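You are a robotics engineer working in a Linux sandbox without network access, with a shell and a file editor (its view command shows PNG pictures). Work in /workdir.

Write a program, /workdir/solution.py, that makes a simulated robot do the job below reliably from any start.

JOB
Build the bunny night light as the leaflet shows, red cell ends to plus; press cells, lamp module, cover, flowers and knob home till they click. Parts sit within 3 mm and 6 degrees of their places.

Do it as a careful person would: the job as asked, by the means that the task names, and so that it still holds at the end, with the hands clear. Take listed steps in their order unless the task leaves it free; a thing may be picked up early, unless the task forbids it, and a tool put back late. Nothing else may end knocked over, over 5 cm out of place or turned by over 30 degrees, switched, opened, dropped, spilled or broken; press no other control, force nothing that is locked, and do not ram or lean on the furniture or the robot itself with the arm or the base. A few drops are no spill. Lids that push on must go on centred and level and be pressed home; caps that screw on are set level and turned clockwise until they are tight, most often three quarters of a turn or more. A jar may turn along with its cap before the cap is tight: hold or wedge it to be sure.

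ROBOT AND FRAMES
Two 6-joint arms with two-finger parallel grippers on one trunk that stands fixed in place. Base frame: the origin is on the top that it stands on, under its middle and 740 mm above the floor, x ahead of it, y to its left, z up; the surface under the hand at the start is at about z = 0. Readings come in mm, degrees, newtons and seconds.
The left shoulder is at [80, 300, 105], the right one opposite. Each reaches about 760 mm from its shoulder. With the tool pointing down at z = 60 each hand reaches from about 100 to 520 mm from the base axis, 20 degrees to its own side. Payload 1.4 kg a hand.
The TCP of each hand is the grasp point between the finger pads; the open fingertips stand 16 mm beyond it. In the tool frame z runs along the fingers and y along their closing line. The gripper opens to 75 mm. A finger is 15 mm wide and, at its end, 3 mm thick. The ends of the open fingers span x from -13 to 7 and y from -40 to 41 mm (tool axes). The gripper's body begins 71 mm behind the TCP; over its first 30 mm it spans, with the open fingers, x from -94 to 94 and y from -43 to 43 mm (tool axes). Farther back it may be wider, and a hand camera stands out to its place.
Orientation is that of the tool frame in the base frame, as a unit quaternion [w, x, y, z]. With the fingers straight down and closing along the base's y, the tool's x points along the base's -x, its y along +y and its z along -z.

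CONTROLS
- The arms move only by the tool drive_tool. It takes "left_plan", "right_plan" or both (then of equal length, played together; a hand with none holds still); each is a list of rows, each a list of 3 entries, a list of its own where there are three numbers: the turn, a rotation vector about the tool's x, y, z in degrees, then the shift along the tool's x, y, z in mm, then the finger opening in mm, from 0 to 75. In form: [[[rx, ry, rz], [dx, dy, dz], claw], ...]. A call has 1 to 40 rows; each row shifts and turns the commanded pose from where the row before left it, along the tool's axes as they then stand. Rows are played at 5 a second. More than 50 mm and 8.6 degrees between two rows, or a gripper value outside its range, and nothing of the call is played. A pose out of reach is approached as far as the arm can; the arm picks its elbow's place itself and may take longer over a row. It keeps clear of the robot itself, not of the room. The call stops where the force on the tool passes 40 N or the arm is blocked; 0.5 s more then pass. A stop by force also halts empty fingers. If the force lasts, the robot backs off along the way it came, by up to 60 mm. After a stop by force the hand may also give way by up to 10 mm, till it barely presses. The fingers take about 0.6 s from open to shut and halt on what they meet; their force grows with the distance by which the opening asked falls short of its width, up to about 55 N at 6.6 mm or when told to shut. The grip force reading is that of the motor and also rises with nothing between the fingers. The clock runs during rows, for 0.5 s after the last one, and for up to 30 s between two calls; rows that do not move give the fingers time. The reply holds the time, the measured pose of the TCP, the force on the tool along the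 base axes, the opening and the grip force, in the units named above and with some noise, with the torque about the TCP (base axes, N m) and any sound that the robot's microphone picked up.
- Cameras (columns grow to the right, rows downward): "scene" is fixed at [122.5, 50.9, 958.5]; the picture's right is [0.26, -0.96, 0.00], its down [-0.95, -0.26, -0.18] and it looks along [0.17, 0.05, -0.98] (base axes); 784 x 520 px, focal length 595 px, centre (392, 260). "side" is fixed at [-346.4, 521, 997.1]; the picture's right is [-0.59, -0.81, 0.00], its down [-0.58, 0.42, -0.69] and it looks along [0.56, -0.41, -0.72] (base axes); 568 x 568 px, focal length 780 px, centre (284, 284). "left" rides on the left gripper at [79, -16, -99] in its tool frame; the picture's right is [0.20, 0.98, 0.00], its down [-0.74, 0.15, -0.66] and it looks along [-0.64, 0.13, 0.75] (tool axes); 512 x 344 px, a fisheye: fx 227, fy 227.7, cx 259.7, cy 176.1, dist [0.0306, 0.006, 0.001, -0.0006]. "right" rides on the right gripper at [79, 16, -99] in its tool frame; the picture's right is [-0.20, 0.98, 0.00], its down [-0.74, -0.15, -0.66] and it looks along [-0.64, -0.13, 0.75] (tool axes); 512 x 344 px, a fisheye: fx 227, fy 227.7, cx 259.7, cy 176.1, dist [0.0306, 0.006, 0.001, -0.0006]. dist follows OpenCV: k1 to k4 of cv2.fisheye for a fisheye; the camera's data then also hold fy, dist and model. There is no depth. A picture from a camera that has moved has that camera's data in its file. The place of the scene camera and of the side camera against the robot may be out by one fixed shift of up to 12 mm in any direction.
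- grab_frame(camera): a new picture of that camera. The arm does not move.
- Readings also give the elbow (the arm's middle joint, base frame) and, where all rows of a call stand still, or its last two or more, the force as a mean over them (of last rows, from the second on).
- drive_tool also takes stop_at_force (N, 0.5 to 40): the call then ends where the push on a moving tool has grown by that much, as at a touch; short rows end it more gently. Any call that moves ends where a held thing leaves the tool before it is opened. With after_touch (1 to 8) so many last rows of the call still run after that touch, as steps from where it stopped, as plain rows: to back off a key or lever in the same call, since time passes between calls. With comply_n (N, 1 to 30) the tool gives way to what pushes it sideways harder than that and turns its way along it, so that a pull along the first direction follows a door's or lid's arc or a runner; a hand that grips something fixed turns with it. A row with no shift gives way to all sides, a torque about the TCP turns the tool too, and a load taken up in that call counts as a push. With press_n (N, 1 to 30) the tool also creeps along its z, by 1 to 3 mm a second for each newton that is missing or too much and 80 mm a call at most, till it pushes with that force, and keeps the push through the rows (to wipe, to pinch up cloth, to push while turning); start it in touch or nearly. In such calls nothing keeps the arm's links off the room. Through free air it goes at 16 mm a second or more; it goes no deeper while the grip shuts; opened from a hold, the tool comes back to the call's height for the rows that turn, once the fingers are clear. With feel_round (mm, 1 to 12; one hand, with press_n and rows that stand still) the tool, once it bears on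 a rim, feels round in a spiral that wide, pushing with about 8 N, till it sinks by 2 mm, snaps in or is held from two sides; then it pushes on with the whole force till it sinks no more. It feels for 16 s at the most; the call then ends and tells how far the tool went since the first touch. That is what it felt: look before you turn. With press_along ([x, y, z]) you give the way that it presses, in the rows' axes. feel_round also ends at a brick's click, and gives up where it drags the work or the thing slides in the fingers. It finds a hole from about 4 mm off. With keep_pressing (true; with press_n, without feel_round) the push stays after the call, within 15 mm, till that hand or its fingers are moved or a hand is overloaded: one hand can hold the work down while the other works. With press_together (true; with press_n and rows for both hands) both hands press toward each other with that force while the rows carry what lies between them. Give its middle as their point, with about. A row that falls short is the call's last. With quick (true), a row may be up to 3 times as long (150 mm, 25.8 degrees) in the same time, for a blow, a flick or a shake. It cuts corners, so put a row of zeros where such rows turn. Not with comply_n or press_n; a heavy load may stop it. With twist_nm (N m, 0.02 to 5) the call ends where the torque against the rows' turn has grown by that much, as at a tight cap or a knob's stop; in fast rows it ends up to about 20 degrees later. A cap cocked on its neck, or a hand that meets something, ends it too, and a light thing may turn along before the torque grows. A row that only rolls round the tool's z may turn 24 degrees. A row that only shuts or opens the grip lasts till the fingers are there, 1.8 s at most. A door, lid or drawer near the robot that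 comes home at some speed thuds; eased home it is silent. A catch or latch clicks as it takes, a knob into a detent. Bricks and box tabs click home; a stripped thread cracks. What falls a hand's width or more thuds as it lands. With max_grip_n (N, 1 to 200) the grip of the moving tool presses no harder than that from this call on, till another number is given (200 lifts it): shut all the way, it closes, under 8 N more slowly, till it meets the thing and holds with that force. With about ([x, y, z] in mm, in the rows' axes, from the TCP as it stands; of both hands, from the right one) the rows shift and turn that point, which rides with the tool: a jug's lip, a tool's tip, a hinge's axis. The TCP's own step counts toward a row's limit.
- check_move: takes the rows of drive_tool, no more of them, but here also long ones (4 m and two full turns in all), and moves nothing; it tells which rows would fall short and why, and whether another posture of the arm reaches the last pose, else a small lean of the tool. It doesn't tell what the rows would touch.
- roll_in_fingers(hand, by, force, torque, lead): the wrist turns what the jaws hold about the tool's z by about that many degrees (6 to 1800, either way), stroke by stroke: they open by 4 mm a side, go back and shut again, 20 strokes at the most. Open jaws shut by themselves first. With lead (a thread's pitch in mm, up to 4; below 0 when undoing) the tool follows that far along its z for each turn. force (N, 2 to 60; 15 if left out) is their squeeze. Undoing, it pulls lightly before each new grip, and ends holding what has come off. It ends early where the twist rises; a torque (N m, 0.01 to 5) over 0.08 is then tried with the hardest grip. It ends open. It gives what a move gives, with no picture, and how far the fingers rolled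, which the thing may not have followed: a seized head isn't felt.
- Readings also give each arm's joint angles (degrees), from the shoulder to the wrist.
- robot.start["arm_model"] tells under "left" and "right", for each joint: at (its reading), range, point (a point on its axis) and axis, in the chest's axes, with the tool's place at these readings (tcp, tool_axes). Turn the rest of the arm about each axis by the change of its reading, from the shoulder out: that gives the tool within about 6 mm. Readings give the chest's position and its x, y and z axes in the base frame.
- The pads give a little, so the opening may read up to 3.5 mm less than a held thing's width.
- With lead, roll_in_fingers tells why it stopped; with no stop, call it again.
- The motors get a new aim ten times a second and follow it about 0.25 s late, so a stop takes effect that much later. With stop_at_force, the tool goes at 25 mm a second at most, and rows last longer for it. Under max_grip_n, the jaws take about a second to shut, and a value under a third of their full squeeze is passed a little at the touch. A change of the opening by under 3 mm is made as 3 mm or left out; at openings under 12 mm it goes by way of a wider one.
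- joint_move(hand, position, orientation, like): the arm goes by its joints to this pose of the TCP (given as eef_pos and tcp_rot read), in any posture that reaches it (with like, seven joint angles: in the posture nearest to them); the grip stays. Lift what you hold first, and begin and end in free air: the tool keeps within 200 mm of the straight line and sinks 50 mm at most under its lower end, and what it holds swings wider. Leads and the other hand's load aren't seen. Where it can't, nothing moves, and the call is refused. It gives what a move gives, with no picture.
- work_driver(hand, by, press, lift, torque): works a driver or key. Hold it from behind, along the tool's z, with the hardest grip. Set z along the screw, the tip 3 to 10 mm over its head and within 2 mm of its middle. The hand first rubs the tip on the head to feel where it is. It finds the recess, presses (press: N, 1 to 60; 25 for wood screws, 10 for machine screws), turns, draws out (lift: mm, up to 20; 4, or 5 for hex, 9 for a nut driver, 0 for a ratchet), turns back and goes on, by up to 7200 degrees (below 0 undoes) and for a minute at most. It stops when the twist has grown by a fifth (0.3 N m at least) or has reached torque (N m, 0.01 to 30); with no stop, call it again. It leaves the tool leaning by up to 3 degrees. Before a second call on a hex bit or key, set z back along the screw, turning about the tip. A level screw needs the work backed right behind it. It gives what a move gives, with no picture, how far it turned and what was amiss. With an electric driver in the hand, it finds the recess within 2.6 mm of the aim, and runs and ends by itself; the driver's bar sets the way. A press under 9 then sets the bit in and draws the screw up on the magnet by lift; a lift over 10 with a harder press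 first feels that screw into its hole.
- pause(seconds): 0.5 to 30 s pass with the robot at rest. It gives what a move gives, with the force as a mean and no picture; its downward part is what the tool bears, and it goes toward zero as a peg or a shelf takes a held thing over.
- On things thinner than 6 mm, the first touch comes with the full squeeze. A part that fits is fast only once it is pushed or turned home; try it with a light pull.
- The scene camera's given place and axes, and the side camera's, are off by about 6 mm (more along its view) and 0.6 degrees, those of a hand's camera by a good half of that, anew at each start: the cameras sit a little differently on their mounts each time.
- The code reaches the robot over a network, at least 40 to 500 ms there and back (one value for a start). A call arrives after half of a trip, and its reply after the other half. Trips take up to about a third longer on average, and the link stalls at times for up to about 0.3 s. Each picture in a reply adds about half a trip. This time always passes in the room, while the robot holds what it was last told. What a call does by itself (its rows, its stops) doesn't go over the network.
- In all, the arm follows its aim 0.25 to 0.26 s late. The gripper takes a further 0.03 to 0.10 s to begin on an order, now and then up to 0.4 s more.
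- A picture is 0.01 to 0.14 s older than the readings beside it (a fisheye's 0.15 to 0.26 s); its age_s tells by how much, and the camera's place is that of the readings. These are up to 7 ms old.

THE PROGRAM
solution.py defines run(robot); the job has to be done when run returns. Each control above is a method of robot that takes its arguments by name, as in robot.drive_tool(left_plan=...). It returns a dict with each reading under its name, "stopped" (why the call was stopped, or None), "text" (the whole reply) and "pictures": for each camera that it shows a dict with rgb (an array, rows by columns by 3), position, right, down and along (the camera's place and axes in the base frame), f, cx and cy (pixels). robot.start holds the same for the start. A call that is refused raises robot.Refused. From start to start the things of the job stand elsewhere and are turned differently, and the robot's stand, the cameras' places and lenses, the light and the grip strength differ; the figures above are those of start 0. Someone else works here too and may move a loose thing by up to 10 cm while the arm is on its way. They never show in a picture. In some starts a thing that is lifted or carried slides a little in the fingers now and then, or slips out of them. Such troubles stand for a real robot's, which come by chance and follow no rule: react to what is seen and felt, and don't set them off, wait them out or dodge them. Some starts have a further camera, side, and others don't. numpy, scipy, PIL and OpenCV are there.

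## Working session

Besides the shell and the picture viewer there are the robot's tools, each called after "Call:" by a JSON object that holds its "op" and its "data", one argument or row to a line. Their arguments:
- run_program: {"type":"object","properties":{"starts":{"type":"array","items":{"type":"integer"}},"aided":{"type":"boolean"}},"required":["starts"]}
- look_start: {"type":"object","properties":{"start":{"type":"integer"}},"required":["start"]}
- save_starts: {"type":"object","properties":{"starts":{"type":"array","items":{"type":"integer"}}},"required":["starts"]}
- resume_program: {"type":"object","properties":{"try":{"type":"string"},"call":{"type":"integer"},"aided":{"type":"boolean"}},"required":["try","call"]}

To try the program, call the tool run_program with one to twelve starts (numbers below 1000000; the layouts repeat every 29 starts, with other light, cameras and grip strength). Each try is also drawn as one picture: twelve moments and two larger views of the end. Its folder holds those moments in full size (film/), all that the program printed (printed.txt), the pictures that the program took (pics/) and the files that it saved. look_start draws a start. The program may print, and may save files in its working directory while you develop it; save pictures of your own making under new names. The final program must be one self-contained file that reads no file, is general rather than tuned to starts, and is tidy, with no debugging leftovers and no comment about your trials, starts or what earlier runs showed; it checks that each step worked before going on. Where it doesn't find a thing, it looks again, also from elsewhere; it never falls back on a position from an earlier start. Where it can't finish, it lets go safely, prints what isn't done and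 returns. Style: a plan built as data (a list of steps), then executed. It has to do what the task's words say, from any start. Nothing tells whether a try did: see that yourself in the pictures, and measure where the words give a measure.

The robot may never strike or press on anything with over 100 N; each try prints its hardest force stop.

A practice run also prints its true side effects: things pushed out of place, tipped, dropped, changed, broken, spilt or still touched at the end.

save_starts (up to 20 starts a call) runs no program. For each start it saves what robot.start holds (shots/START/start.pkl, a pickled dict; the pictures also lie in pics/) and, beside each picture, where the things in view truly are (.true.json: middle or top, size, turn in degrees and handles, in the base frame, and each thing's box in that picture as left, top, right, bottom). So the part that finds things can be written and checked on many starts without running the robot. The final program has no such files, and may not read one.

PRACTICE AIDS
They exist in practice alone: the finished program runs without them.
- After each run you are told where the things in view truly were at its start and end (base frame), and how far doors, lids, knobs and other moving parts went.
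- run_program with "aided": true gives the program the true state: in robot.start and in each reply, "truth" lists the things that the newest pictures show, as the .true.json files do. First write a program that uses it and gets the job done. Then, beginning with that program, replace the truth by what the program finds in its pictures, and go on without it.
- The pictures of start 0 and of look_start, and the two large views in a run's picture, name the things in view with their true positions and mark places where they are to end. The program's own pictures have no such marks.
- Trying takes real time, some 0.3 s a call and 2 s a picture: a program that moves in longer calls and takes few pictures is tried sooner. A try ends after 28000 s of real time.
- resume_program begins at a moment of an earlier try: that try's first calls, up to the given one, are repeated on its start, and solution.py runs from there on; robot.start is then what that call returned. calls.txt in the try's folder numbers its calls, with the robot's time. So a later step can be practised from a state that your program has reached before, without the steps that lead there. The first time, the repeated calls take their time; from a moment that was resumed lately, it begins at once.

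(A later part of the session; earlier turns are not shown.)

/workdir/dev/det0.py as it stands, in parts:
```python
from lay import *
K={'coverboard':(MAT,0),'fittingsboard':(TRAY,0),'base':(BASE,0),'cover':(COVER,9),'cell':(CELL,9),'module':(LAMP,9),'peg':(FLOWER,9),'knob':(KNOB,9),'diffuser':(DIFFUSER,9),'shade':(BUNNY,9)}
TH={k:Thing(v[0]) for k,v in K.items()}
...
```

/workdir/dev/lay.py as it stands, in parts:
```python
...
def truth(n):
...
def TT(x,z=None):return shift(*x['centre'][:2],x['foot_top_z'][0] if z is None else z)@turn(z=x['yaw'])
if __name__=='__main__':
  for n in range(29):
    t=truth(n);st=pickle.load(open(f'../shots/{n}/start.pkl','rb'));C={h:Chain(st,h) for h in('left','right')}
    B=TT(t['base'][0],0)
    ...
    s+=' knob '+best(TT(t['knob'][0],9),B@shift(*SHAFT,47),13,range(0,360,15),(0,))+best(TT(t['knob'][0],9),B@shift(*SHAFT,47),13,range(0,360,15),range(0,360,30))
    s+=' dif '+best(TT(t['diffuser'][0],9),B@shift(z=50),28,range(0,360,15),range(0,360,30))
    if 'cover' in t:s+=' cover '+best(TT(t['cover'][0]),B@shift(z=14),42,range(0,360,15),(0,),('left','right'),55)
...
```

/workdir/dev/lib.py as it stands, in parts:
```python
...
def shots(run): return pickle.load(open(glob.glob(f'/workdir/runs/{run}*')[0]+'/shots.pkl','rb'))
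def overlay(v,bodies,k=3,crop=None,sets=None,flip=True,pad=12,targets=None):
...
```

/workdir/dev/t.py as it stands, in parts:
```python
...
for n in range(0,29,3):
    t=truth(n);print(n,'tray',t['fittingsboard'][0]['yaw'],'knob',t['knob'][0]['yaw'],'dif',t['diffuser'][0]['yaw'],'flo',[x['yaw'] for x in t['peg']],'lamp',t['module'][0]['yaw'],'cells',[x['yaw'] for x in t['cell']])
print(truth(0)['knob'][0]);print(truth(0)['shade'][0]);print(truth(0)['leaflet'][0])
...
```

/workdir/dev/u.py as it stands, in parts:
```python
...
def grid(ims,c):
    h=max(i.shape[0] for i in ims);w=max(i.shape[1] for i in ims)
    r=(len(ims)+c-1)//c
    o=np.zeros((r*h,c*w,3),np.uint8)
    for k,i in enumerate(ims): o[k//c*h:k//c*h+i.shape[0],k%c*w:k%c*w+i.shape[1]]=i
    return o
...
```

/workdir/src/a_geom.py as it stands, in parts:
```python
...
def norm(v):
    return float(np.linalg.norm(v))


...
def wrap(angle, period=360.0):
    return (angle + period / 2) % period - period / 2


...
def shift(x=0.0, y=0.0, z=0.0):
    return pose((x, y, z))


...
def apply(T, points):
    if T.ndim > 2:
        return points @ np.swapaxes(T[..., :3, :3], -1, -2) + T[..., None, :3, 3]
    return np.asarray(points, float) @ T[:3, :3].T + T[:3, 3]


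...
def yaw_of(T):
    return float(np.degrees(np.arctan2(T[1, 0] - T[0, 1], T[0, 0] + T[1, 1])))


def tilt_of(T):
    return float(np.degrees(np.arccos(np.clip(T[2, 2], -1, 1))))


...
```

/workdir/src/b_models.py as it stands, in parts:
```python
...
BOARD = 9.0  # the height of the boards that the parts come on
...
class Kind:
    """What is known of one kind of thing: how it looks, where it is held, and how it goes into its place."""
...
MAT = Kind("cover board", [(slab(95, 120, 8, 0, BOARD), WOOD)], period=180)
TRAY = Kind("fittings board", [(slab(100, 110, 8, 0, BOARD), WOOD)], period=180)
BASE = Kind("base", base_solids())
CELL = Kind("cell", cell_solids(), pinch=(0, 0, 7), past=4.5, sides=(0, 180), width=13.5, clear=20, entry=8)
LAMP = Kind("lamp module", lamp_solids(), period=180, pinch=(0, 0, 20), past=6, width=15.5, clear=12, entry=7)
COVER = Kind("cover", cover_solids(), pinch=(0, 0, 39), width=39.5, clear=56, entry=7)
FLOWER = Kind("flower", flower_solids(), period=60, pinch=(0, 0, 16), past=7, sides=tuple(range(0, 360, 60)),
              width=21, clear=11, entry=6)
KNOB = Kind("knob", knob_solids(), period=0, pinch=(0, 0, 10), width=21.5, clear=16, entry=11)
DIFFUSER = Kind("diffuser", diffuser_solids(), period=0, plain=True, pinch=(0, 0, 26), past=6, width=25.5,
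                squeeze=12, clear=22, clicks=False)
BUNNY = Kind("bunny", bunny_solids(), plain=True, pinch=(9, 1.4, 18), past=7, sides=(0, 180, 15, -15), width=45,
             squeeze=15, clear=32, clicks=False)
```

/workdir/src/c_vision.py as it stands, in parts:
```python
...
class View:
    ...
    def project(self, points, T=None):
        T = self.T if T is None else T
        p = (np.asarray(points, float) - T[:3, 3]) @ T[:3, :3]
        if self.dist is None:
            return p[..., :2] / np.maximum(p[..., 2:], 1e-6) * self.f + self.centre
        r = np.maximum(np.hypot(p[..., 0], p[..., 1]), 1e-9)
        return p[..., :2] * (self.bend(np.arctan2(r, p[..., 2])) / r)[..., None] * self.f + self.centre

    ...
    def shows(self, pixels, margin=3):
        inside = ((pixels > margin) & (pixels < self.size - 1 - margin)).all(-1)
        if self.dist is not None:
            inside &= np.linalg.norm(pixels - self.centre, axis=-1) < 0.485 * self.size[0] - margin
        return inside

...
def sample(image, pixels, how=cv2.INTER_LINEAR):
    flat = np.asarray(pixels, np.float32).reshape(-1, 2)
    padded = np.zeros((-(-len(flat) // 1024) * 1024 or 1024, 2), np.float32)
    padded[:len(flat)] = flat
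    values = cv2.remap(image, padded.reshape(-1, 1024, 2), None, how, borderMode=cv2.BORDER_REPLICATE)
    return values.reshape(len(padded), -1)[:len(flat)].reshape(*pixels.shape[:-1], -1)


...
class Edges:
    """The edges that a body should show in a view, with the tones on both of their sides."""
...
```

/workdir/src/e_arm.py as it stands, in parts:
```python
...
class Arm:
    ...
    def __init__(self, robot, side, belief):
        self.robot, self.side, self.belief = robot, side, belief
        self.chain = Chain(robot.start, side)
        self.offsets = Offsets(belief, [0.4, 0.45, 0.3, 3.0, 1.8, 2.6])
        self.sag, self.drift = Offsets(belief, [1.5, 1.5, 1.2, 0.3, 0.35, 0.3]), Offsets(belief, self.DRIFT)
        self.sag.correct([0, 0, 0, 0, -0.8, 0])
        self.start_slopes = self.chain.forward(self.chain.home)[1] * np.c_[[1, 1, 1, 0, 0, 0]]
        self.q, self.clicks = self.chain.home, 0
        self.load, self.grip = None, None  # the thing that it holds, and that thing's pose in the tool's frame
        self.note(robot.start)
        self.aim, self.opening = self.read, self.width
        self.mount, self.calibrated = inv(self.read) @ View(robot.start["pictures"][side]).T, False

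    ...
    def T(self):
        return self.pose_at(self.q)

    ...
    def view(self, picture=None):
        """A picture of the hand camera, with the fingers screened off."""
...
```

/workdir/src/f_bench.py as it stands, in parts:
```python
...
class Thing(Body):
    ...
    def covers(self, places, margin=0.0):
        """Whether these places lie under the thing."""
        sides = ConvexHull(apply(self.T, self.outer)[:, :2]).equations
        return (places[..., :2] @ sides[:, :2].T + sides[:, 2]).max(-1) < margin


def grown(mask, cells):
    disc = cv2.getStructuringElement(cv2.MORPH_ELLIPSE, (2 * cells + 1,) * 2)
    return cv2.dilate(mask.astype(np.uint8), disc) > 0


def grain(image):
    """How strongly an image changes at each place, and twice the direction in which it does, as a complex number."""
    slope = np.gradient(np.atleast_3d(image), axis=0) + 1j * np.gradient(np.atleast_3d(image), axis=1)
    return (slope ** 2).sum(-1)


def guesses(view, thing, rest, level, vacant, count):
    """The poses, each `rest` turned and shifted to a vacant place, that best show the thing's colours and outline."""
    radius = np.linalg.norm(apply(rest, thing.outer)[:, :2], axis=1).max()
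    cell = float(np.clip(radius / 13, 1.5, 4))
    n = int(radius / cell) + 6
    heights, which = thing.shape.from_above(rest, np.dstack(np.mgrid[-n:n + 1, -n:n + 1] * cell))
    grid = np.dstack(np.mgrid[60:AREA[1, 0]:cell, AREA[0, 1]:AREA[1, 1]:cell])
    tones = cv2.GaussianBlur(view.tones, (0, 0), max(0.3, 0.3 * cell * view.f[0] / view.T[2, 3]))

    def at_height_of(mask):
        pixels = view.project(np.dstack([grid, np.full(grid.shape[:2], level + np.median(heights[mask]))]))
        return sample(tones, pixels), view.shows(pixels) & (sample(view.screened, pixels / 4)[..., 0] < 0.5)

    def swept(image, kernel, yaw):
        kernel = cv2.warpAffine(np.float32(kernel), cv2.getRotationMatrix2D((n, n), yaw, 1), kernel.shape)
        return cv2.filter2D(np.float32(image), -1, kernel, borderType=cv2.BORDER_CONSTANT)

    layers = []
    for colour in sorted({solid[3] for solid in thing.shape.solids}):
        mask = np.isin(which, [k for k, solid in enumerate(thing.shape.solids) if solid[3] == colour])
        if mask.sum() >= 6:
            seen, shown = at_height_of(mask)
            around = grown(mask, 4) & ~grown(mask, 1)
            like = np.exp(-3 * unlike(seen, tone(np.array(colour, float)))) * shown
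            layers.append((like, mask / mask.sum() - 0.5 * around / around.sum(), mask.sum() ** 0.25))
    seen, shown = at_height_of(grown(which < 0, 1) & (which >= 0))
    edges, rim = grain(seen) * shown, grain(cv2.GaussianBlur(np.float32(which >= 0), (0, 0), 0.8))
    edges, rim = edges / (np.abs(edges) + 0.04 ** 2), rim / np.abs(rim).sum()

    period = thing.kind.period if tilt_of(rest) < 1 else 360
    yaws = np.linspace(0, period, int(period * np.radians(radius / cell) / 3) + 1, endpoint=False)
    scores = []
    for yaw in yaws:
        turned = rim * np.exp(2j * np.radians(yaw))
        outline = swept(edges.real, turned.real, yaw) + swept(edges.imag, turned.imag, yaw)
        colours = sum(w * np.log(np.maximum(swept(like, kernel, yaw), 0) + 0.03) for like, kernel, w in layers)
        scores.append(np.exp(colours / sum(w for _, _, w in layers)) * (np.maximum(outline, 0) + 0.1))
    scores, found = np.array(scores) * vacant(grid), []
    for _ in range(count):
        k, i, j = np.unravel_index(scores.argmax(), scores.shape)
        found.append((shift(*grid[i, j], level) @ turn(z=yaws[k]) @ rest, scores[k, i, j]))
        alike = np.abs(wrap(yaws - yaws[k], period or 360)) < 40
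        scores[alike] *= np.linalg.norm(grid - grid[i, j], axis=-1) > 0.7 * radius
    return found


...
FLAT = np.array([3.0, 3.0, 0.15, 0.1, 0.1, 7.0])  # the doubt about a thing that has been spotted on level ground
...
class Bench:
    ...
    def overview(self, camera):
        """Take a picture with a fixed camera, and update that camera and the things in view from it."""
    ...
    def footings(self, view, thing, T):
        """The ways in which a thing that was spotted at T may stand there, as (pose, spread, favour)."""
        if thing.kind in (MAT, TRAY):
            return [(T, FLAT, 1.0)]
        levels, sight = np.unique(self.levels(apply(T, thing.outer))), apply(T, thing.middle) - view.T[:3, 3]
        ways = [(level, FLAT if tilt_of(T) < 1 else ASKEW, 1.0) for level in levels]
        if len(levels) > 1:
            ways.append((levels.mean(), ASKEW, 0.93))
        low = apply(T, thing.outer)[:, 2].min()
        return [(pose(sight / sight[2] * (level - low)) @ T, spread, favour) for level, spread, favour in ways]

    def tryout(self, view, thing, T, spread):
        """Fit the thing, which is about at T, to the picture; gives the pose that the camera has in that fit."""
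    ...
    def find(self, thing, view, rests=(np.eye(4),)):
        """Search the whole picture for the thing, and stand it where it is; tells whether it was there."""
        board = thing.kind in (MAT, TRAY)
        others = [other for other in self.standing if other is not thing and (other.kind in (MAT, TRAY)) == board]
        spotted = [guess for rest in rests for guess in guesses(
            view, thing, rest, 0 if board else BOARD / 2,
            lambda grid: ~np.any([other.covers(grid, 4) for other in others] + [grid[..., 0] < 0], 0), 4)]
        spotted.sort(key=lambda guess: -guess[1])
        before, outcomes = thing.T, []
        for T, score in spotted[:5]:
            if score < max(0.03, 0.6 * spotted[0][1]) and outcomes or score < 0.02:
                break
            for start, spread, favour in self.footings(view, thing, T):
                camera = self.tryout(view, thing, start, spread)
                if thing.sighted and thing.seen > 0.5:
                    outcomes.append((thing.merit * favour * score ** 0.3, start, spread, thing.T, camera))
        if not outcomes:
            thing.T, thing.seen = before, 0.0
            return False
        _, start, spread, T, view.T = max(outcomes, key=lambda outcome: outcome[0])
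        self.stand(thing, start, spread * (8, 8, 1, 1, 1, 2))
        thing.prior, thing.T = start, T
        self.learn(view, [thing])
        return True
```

```bash
cd /workdir && sed -i 's/self.aim, self.opening = self.read, self.width/self.aim, self.opening = self.read, 75.0/' src/e_arm.py && cat > dev/det1.py <<'E'
from lay import *
K={'fittingsboard':TRAY,'coverboard':MAT,'base':BASE,'cover':COVER,'cell':CELL,'module':LAMP,'peg':FLOWER,'diffuser':DIFFUSER,'knob':KNOB,'shade':BUNNY}
class Fake:
    def __init__(s,st,pics=None):s.start=st;s.pics=pics or st['pictures']
    def grab_frame(s,camera):return dict(pictures=s.pics,text='')
def bench(n,cls=None):
    cls=cls or Bench
    try:L=shots(f'012_start{n}/');b=cls(Fake(L['start'],L['pics']));[setattr(b.arms[h],'q',q) for h,q in L['q'].items()]
    except (IndexError,FileNotFoundError):b=cls(Fake(pickle.load(open(f'../shots/{n}/start.pkl','rb'))))
    return b
if __name__=='__main__':
  ims=[]
  for n in map(int,sys.argv[1:]) if sys.argv[1:] else range(29):
    t=truth(n);b=bench(n);t0=time.time();v=b.overview('scene');s=f'{n:2d}';found=[]
    for k,kind in K.items():
        for x in t[k]:
            th=Thing(kind);found.append((k,th,b.find(th,v),th.seen))
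    off=np.array(t['fittingsboard'][0]['centre'][:2])-found[0][1].T[:2,3];Rz=wrap(t['fittingsboard'][0]['yaw']-yaw_of(found[0][1].T),180)
    for k,th,ok,seen in found:
        if not ok:s+=f' {k[:4]}:NONE';continue
        c=apply(th.T,th.middle*(0,0,1))[:2]+off;x=min(t[k],key=lambda x:norm(c-x['centre'][:2]));e=norm(c-x['centre'][:2]);y=wrap(yaw_of(th.T)-x['yaw'],th.kind.period) if th.kind.period else 0
        if e>7 or abs(y)>5 or abs(tilt_of(th.T)-x['tilt'])>3 or seen<.6:s+=f" {k[:4]}:e{e:.0f} y{y:.0f} t{tilt_of(th.T):.0f}/{x['tilt']} s{seen:.2f}"+(f'@{c}' if e>20 else '')
    print(s,f'({time.time()-t0:.0f}s)',flush=True);ims.append(overlay(v,b.standing,2,crop=(0,0,784,520)))
  sv(cv2.resize(grid(ims[:4],2),None,fx=.6,fy=.6,interpolation=cv2.INTER_AREA),f'/workdir/dev/v{sys.argv[1]}.png')
E
cd dev; export OMP_NUM_THREADS=1; python det1.py 5 8 13 17 21 & python det1.py 23 24 26 11 22; wait
```

```text
23 peg:NONE (8s)
 5 knob:e314 y0 t0/0 s0.58@[434.33 153.95] (8s)
24 peg:e1 y7 t0/0 s0.86 knob:e364 y0 t0/0 s0.79@[209.53 223.44] (8s)
 8 knob:e141 y0 t4/0 s0.50@[181.68 -34.06] shad:NONE (8s)
26 knob:e103 y0 t0/0 s0.60@[372.67 -93.53] (8s)
13 peg:NONE diff:e420 y0 t7/0 s0.70@[475.7  111.12] shad:e3 y169 t0/97 s0.46 (8s)
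11 cove:NONE (7s)
17 peg:e1 y7 t0/0 s0.85 peg:e1 y-10 t0/0 s0.86 knob:e340 y0 t0/0 s0.75@[467.41 198.36] (8s)
22 shad:NONE (8s)
21 cove:NONE cove:e5 y-1 t0/5 s0.83 knob:e104 y0 t0/0 s0.68@[461.97  48.29] shad:NONE (7s)
```

View /workdir/dev/v5.png

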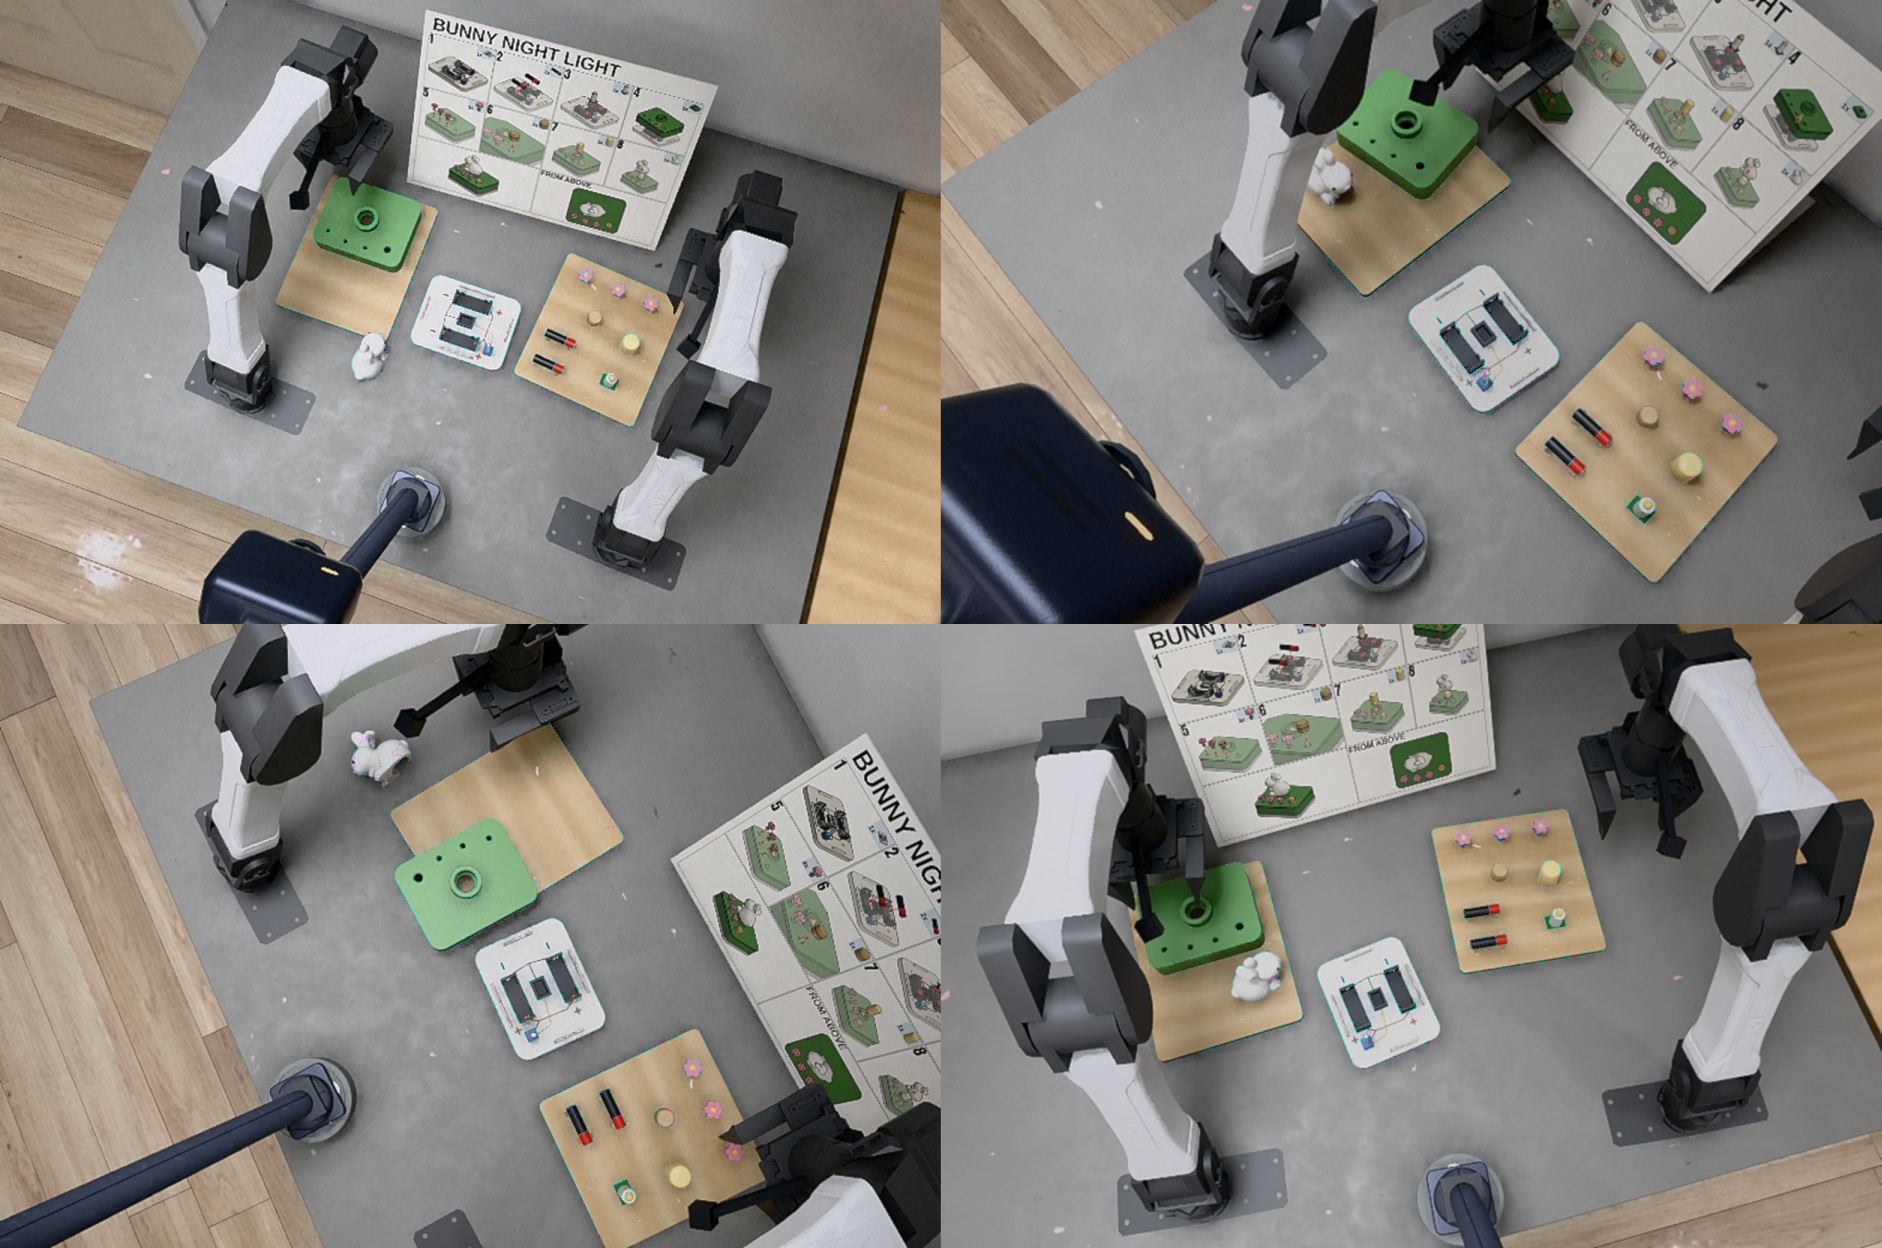

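```bash
cd /workdir/dev && sed -i "s#L=shots(f'012_start{n}/')#L=pickle.load(open(f'../runs/012_start{n}/shots.pkl','rb'))#" det1.py; export OMP_NUM_THREADS=1; python det1.py 5 8 13 17 21 & python det1.py 23 24 26 11 22; wait
cat > t.py <<'E'
from det1 import *
ims=[]
for n in (5,8,17,24,26,21):
    t=truth(n);b=bench(n);v=b.overview('scene')
    for kind in (TRAY,MAT,BASE,COVER):b.find(Thing(kind),v)
    off=np.array(t['fittingsboard'][0]['centre'][:2])-b.standing[0].T[:2,3];c=np.array(t['knob'][0]['centre'][:2])-off
    th=Thing(KNOB);g=guesses(v,th,np.eye(4),4.5,lambda g:1,30)
    print(n,[(i,round(s,3)) for i,(T,s) in enumerate(g) if norm(T[:2,3]-c)<6],[round(s,3) for T,s in g[:5]])
    b.tryout(v,th,shift(*c,9),FLAT);print('   true seen',th.seen,th.edges,'colour',sample(v.rgb,v.project(apply(th.T,[(0,0,16.4),(20,0,0)]))))
    p=v.project(np.r_[c,17]).astype(int);ims.append(up(np.clip(v.rgb,0,255).astype('u1')[p[1]-20:p[1]+20,p[0]-20:p[0]+20],6))
sv(grid(ims,6))
E
python t.py
```

```text
23 (8s)
 5 knob:e141 y0 t0/0 s0.65@[247.05 -77.62] (8s)
24 peg:e1 y8 t0/0 s0.92 knob:e332 y0 t3/0 s0.65@[426.41 213.94] (8s)
 8 (8s)
26 knob:e103 y0 t0/0 s0.68@[372.51 -93.5 ] (8s)
13 shad:NONE (8s)
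11 shad:e2 y11 t0/11 s0.80 (8s)
17 peg:e1 y-7 t0/0 s0.73 knob:e340 y0 t0/0 s0.74@[468.62 198.71] (8s)
22 shad:NONE (8s)
21 knob:e507 y0 t0/0 s0.67@[433.88 474.97] shad:e10 y3 t0/16 s0.72 (8s)
5 [(5, np.float64(0.283)), (29, np.float64(0.163))] [np.float64(0.339), np.float64(0.317), np.float64(0.314), np.float64(0.313), np.float64(0.298)]
   true seen 0.7586206896551724 29 colour [[219.53 195.76 159.21]
 [194.99 170.51 134.86]]
8 [(2, np.float64(0.309))] [np.float64(0.326), np.float64(0.315), np.float64(0.309), np.float64(0.304), np.float64(0.302)]
   true seen 0.575 40 colour [[191.68 170.03 137.15]
 [170.19 148.29 115.73]]
17 [(5, np.float64(0.274))] [np.float64(0.423), np.float64(0.328), np.float64(0.32), np.float64(0.312), np.float64(0.287)]
   true seen 0.6470588235294118 34 colour [[205.53 182.51 145.51]
 [186.7  162.93 124.13]]
24 [(6, np.float64(0.288))] [np.float64(0.341), np.float64(0.321), np.float64(0.321), np.float64(0.304), np.float64(0.303)]
   true seen 0.7586206896551724 29 colour [[208.4  186.64 152.15]
 [188.33 164.54 128.47]]
26 [(4, np.float64(0.313))] [np.float64(0.335), np.float64(0.322), np.float64(0.319), np.float64(0.318), np.float64(0.313)]
   true seen 0.5555555555555556 36 colour [[220.3  196.02 159.91]
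 [197.19 172.75 134.01]]
21 [(1, np.float64(0.325))] [np.float64(0.379), np.float64(0.325), np.float64(0.304), np.float64(0.299), np.float64(0.289)]
   true seen 0.7586206896551724 29 colour [[216.63 194.28 160.5 ]
 [188.14 165.38 129.84]]
```

View /workdir/dev/v.png

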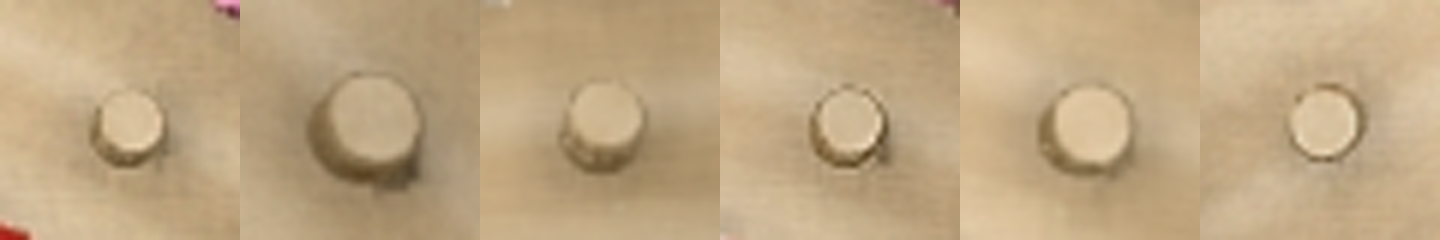

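```bash
cd /workdir && python - <<'E'
p='src/f_bench.py';s=open(p).read()
s=s.replace('''    edges, rim = edges / (np.abs(edges) + 0.04 ** 2), rim / np.abs(rim).sum()
''','''    edges, ahead = edges / (np.abs(edges) + 0.04 ** 2), np.mgrid[-n:n + 1, -n:n + 1] > np.argwhere(which >= 0).mean(0)[:, None, None]
    quarters = [rim * (ahead[0] == i) * (ahead[1] == j) for i in (0, 1) for j in (0, 1)]
''')
s=s.replace('''        turned = rim * np.exp(2j * np.radians(yaw))
        outline = swept(edges.real, turned.real, yaw) + swept(edges.imag, turned.imag, yaw)
''','''        turned = [quarter / np.abs(quarter).sum() * np.exp(2j * np.radians(yaw)) for quarter in quarters]
        outline = np.array([swept(edges.real, k.real, yaw) + swept(edges.imag, k.imag, yaw) for k in turned])
''')
s=s.replace('''* (np.maximum(outline, 0) + 0.1))''','''* (np.maximum(outline, 0) + 0.07).prod(0) ** 0.25)''')
open(p,'w').write(s)
E
cd dev; cat > t.py <<'E'
from det1 import *
for n in map(int,sys.argv[1:]):
    t=truth(n);b=bench(n);v=b.overview('scene');s=f'{n:2d} ';t0=time.time()
    for kind in (TRAY,MAT,BASE,COVER):b.find(Thing(kind),v)
    off=np.array(t['fittingsboard'][0]['centre'][:2])-b.standing[0].T[:2,3]
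    for k,kind in K.items():
        th=Thing(kind);board=kind in(MAT,TRAY);oth=[o for o in b.standing if o.kind is not kind and (o.kind in(MAT,TRAY))==board]
        g=guesses(v,th,np.eye(4),0 if board else 4.5,lambda grid:~np.any([o.covers(grid,4) for o in oth],0),10)
        ok=[min(norm(apply(T,th.middle)[:2]+off-x['centre'][:2]) for x in t[k])<max(7,th.radius*.5) for T,_ in g]
        s+=f"{k[:4]} {max([sc for (T,sc),o in zip(g,ok) if o]+[0])*100:2.0f}/{max([sc for (T,sc),o in zip(g,ok) if not o]+[0])*100:2.0f} "
    print(s,round(time.time()-t0))
E
export OMP_NUM_THREADS=1; python t.py 5 8 13 17 21 & python t.py 23 24 26 11 22; wait
```

```text
/workdir/src/f_bench.py:75: RuntimeWarning: invalid value encountered in divide
  turned = [quarter / np.abs(quarter).sum() * np.exp(2j * np.radians(yaw)) for quarter in quarters]
/workdir/src/f_bench.py:75: RuntimeWarning: invalid value encountered in divide
  turned = [quarter / np.abs(quarter).sum() * np.exp(2j * np.radians(yaw)) for quarter in quarters]
Traceback (most recent call last):
  File "/workdir/dev/t.py", line 5, in <module>
    off=np.array(t['fittingsboard'][0]['centre'][:2])-b.standing[0].T[:2,3]
                                                      ~~~~~~~~~~^^^
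IndexError: list index out of range
Traceback (most recent call last):
  File "/workdir/dev/t.py", line 5, in <module>
    off=np.array(t['fittingsboard'][0]['centre'][:2])-b.standing[0].T[:2,3]
                                                      ~~~~~~~~~~^^^
IndexError: list index out of range
```

```bash
cd /workdir && sed -i 's/np.mgrid\[-n:n + 1, -n:n + 1\] > np.argwhere/np.indices(which.shape) > np.argwhere/' src/f_bench.py; cd dev; export OMP_NUM_THREADS=1; python t.py 5 8 13 17 21 & python t.py 23 24 26 11 22; wait
```

```text
23 fitt 74/10 cove 25/ 6 base 30/ 3 cove 22/ 3 cell 38/ 6 modu 11/ 4 peg 34/ 6 diff 64/ 9 knob 23/28 shad 67/28  14
24 fitt 77/12 cove 32/ 8 base 25/ 3 cove 33/ 5 cell 43/ 7 modu 10/ 4 peg 23/ 4 diff 54/10 knob 26/29 shad 47/22  14
26 fitt 80/11 cove 32/ 7 base 31/ 4 cove 36/ 4 cell 51/ 6 modu 13/ 4 peg 32/ 5 diff 63/ 9 knob 28/27 shad 46/24  15
11 fitt 73/ 9 cove 42/11 base 30/ 4 cove 40/ 4 cell 37/ 6 modu 11/ 5 peg 35/ 5 diff 47/11 knob 20/25 shad 34/21  14
22 fitt 79/ 8 cove 39/15 base 30/ 3 cove 51/ 4 cell 44/ 6 modu 17/ 5 peg 41/ 5 diff 65/ 9 knob 28/30 shad 26/19  14
 5 fitt 76/ 9 cove 34/11 base 27/ 4 cove 33/ 4 cell 36/ 7 modu  6/ 4 peg 20/ 4 diff 58/10 knob 21/27 shad 45/23  14
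 8 fitt 77/ 9 cove 28/ 9 base 33/ 4 cove 47/ 8 cell 48/ 7 modu 11/ 6 peg 40/ 5 diff 58/10 knob 26/29 shad 37/21  14
13 fitt 73/ 8 cove 41/11 base 30/ 3 cove 17/ 4 cell 46/ 8 modu 18/ 5 peg 39/ 6 diff 66/ 8 knob 28/30 shad 22/21  14
17 fitt 76/ 8 cove 34/ 9 base 27/ 3 cove 41/ 0 cell 54/ 5 modu  7/ 5 peg 19/ 5 diff 53/ 9 knob 20/35 shad 48/23  14
21 fitt 76/11 cove 32/11 base 22/ 4 cove 32/ 3 cell 41/ 6 modu  9/ 3 peg 26/ 5 diff 58/ 9 knob 30/30 shad 34/31  14
```

```bash
cd /workdir && python - <<'E'
p='src/f_bench.py';s=open(p).read()
s=s.replace('''    edges, ahead = edges / (np.abs(edges) + 0.04 ** 2), np.indices(which.shape) > np.argwhere(which >= 0).mean(0)[:, None, None]
    quarters = [rim * (ahead[0] == i) * (ahead[1] == j) for i in (0, 1) for j in (0, 1)]
''','''    edges, rim = edges / (np.abs(edges) + 0.04 ** 2), rim / np.abs(rim).sum()
''')
s=s.replace('''        turned = [quarter / np.abs(quarter).sum() * np.exp(2j * np.radians(yaw)) for quarter in quarters]
        outline = np.array([swept(edges.real, k.real, yaw) + swept(edges.imag, k.imag, yaw) for k in turned])
''','''        turned = rim * np.exp(2j * np.radians(yaw))
        outline = swept(edges.real, turned.real, yaw) + swept(edges.imag, turned.imag, yaw)
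''')
s=s.replace('''* (np.maximum(outline, 0) + 0.07).prod(0) ** 0.25)''','''* (np.maximum(outline, 0) + 0.1))''')
s=s.replace('''def guesses(view, thing, rest, level, vacant, count):
    """The poses, each `rest` turned and shifted to a vacant place, that best show the thing's colours and outline."""''','''def guesses(view, thing, rest, level, others, count):
    """The poses, each `rest` turned and shifted, that best show the thing's colours and outline among the others."""''')
s=s.replace('''
    def at_height_of(mask):
        pixels = view.project(np.dstack([grid, np.full(grid.shape[:2], level + np.median(heights[mask]))]))
        return sample(tones, pixels), view.shows(pixels) & (sample(view.screened, pixels / 4)[..., 0] < 0.5)
''','''    explained = np.zeros(tones.shape[:2], np.uint8)
    for other in others:
        for pixel in Edges(view, other, others).pixels():
            cv2.circle(explained, pixel.round().astype(int).tolist(), 4, 1, -1)

    def at_height_of(mask):
        pixels = view.project(np.dstack([grid, np.full(grid.shape[:2], level + np.median(heights[mask]))]))
        shown = view.shows(pixels) & (sample(view.screened, pixels / 4)[..., 0] < 0.5)
        return sample(tones, pixels), shown, sample(explained, pixels, cv2.INTER_NEAREST)[..., 0] == 0
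''')
s=s.replace("seen, shown = at_height_of(mask)","seen, shown, _ = at_height_of(mask)")
s=s.replace('''    seen, shown = at_height_of(grown(which < 0, 1) & (which >= 0))
    edges, rim = grain(seen) * shown,''','''    seen, shown, new = at_height_of(grown(which < 0, 1) & (which >= 0))
    edges, rim = grain(seen) * shown * new,''')
s=s.replace('''    scores, found = np.array(scores) * vacant(grid), []
''','''    scores, found = np.array(scores), []
    for other in others:
        if (other.kind in BOARDS) == (thing.kind in BOARDS):
            scores *= ~other.covers(grid, 4)
''')
s=s.replace('''        board = thing.kind in (MAT, TRAY)
        others = [other for other in self.standing if other is not thing and (other.kind in (MAT, TRAY)) == board]
        spotted = [guess for rest in rests for guess in guesses(
            view, thing, rest, 0 if board else BOARD / 2,
            lambda grid: ~np.any([other.covers(grid, 4) for other in others] + [grid[..., 0] < 0], 0), 4)]
''','''        others, level = [other for other in self.standing if other is not thing], BOARD / 2 * (thing.kind not in BOARDS)
        spotted = [guess for rest in rests for guess in guesses(view, thing, rest, level, others, 4)]
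''')
s=s.replace("if thing.kind in (MAT, TRAY):","if thing.kind in BOARDS:")
open(p,'w').write(s)
p='src/b_models.py';s=open(p).read()
s=s.replace('''BASE = Kind("base"''','''BOARDS = (MAT, TRAY)
BASE = Kind("base"''')
open(p,'w').write(s)
p='dev/t.py';s=open(p).read()
s=s.replace(" and (o.kind in(MAT,TRAY))==board]","]").replace("lambda grid:~np.any([o.covers(grid,4) for o in oth],0)","oth")
open(p,'w').write(s)
E
cd dev; export OMP_NUM_THREADS=1; python t.py 5 8 13 17 21 & python t.py 23 24 26 11 22; wait
```

```text
23 fitt 77/14 cove 24/ 8 base 32/ 4 cove 20/ 4 cell 39/ 7 modu 12/ 5 peg 36/ 6 diff 66/ 9 knob 28/29 shad 61/31  7
24 fitt 80/16 cove 25/11 base 25/ 4 cove 27/ 4 cell 44/ 7 modu 11/ 5 peg 24/ 4 diff 56/ 9 knob 29/30 shad 49/31  7
26 fitt 83/16 cove 36/ 9 base 32/ 5 cove 36/ 5 cell 53/ 6 modu 14/ 5 peg 34/ 5 diff 66/10 knob 31/22 shad 45/34  7
11 fitt 76/13 cove 53/14 base 32/ 5 cove 39/ 6 cell 39/ 6 modu 14/ 5 peg 38/ 5 diff 48/ 8 knob 28/20 shad 35/30  8
22 fitt 81/13 cove 29/14 base 32/ 4 cove 34/ 5 cell 44/ 7 modu 19/ 5 peg 44/ 6 diff 66/ 8 knob 32/31 shad 28/27  7
 5 fitt 79/13 cove 26/14 base 28/ 5 cove 25/ 5 cell 37/ 8 modu  8/ 5 peg 21/ 4 diff 61/ 9 knob 28/26 shad 41/32  7
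 8 fitt 79/13 cove 36/12 base 34/ 5 cove 45/ 7 cell 49/ 7 modu 15/ 6 peg 41/ 5 diff 61/ 7 knob 31/30 shad 44/30  8
13 fitt 75/13 cove 40/16 base 32/ 4 cove 14/ 3 cell 47/ 7 modu 18/ 5 peg 40/ 6 diff 68/ 8 knob 32/32 shad 27/26  7
17 fitt 79/14 cove 31/11 base 29/ 4 cove 33/ 6 cell 56/ 7 modu  9/ 6 peg 21/ 5 diff 54/ 8 knob 27/27 shad 51/32  7
21 fitt 79/19 cove 35/19 base 23/ 4 cove 32/ 4 cell 42/ 7 modu 10/ 4 peg 28/ 5 diff 59/ 8 knob 33/18 shad 32/35  8
```

```bash
cd /workdir/dev; cat > t2.py <<'E'
from det1 import *
ims=[]
for n in (23,24,22,5,8,13):
  t=truth(n);b=bench(n);v=b.overview('scene')
  for kind in (TRAY,MAT,BASE,COVER):b.find(Thing(kind),v)
  for kind in (KNOB,BUNNY):
    g=guesses(v,Thing(kind),np.eye(4),4.5,b.standing,5)
    for T,s in g:
        p=v.project(T[:3,3]+(0,0,15)).astype(int);k=25 if kind is KNOB else 50
        im=cv2.resize(np.pad(np.clip(v.rgb,0,255).astype('u1'),((60,60),(60,60),(0,0)))[p[1]+60-k:p[1]+60+k,p[0]+60-k:p[0]+60+k],(130,130));cv2.putText(im,f'{s:.2f} {T[0,3]:.0f},{T[1,3]:.0f}',(2,12),0,.4,(255,0,0));ims.append(im)
sv(grid(ims,10))
E
python t2.py
```

```text
(no output)
```

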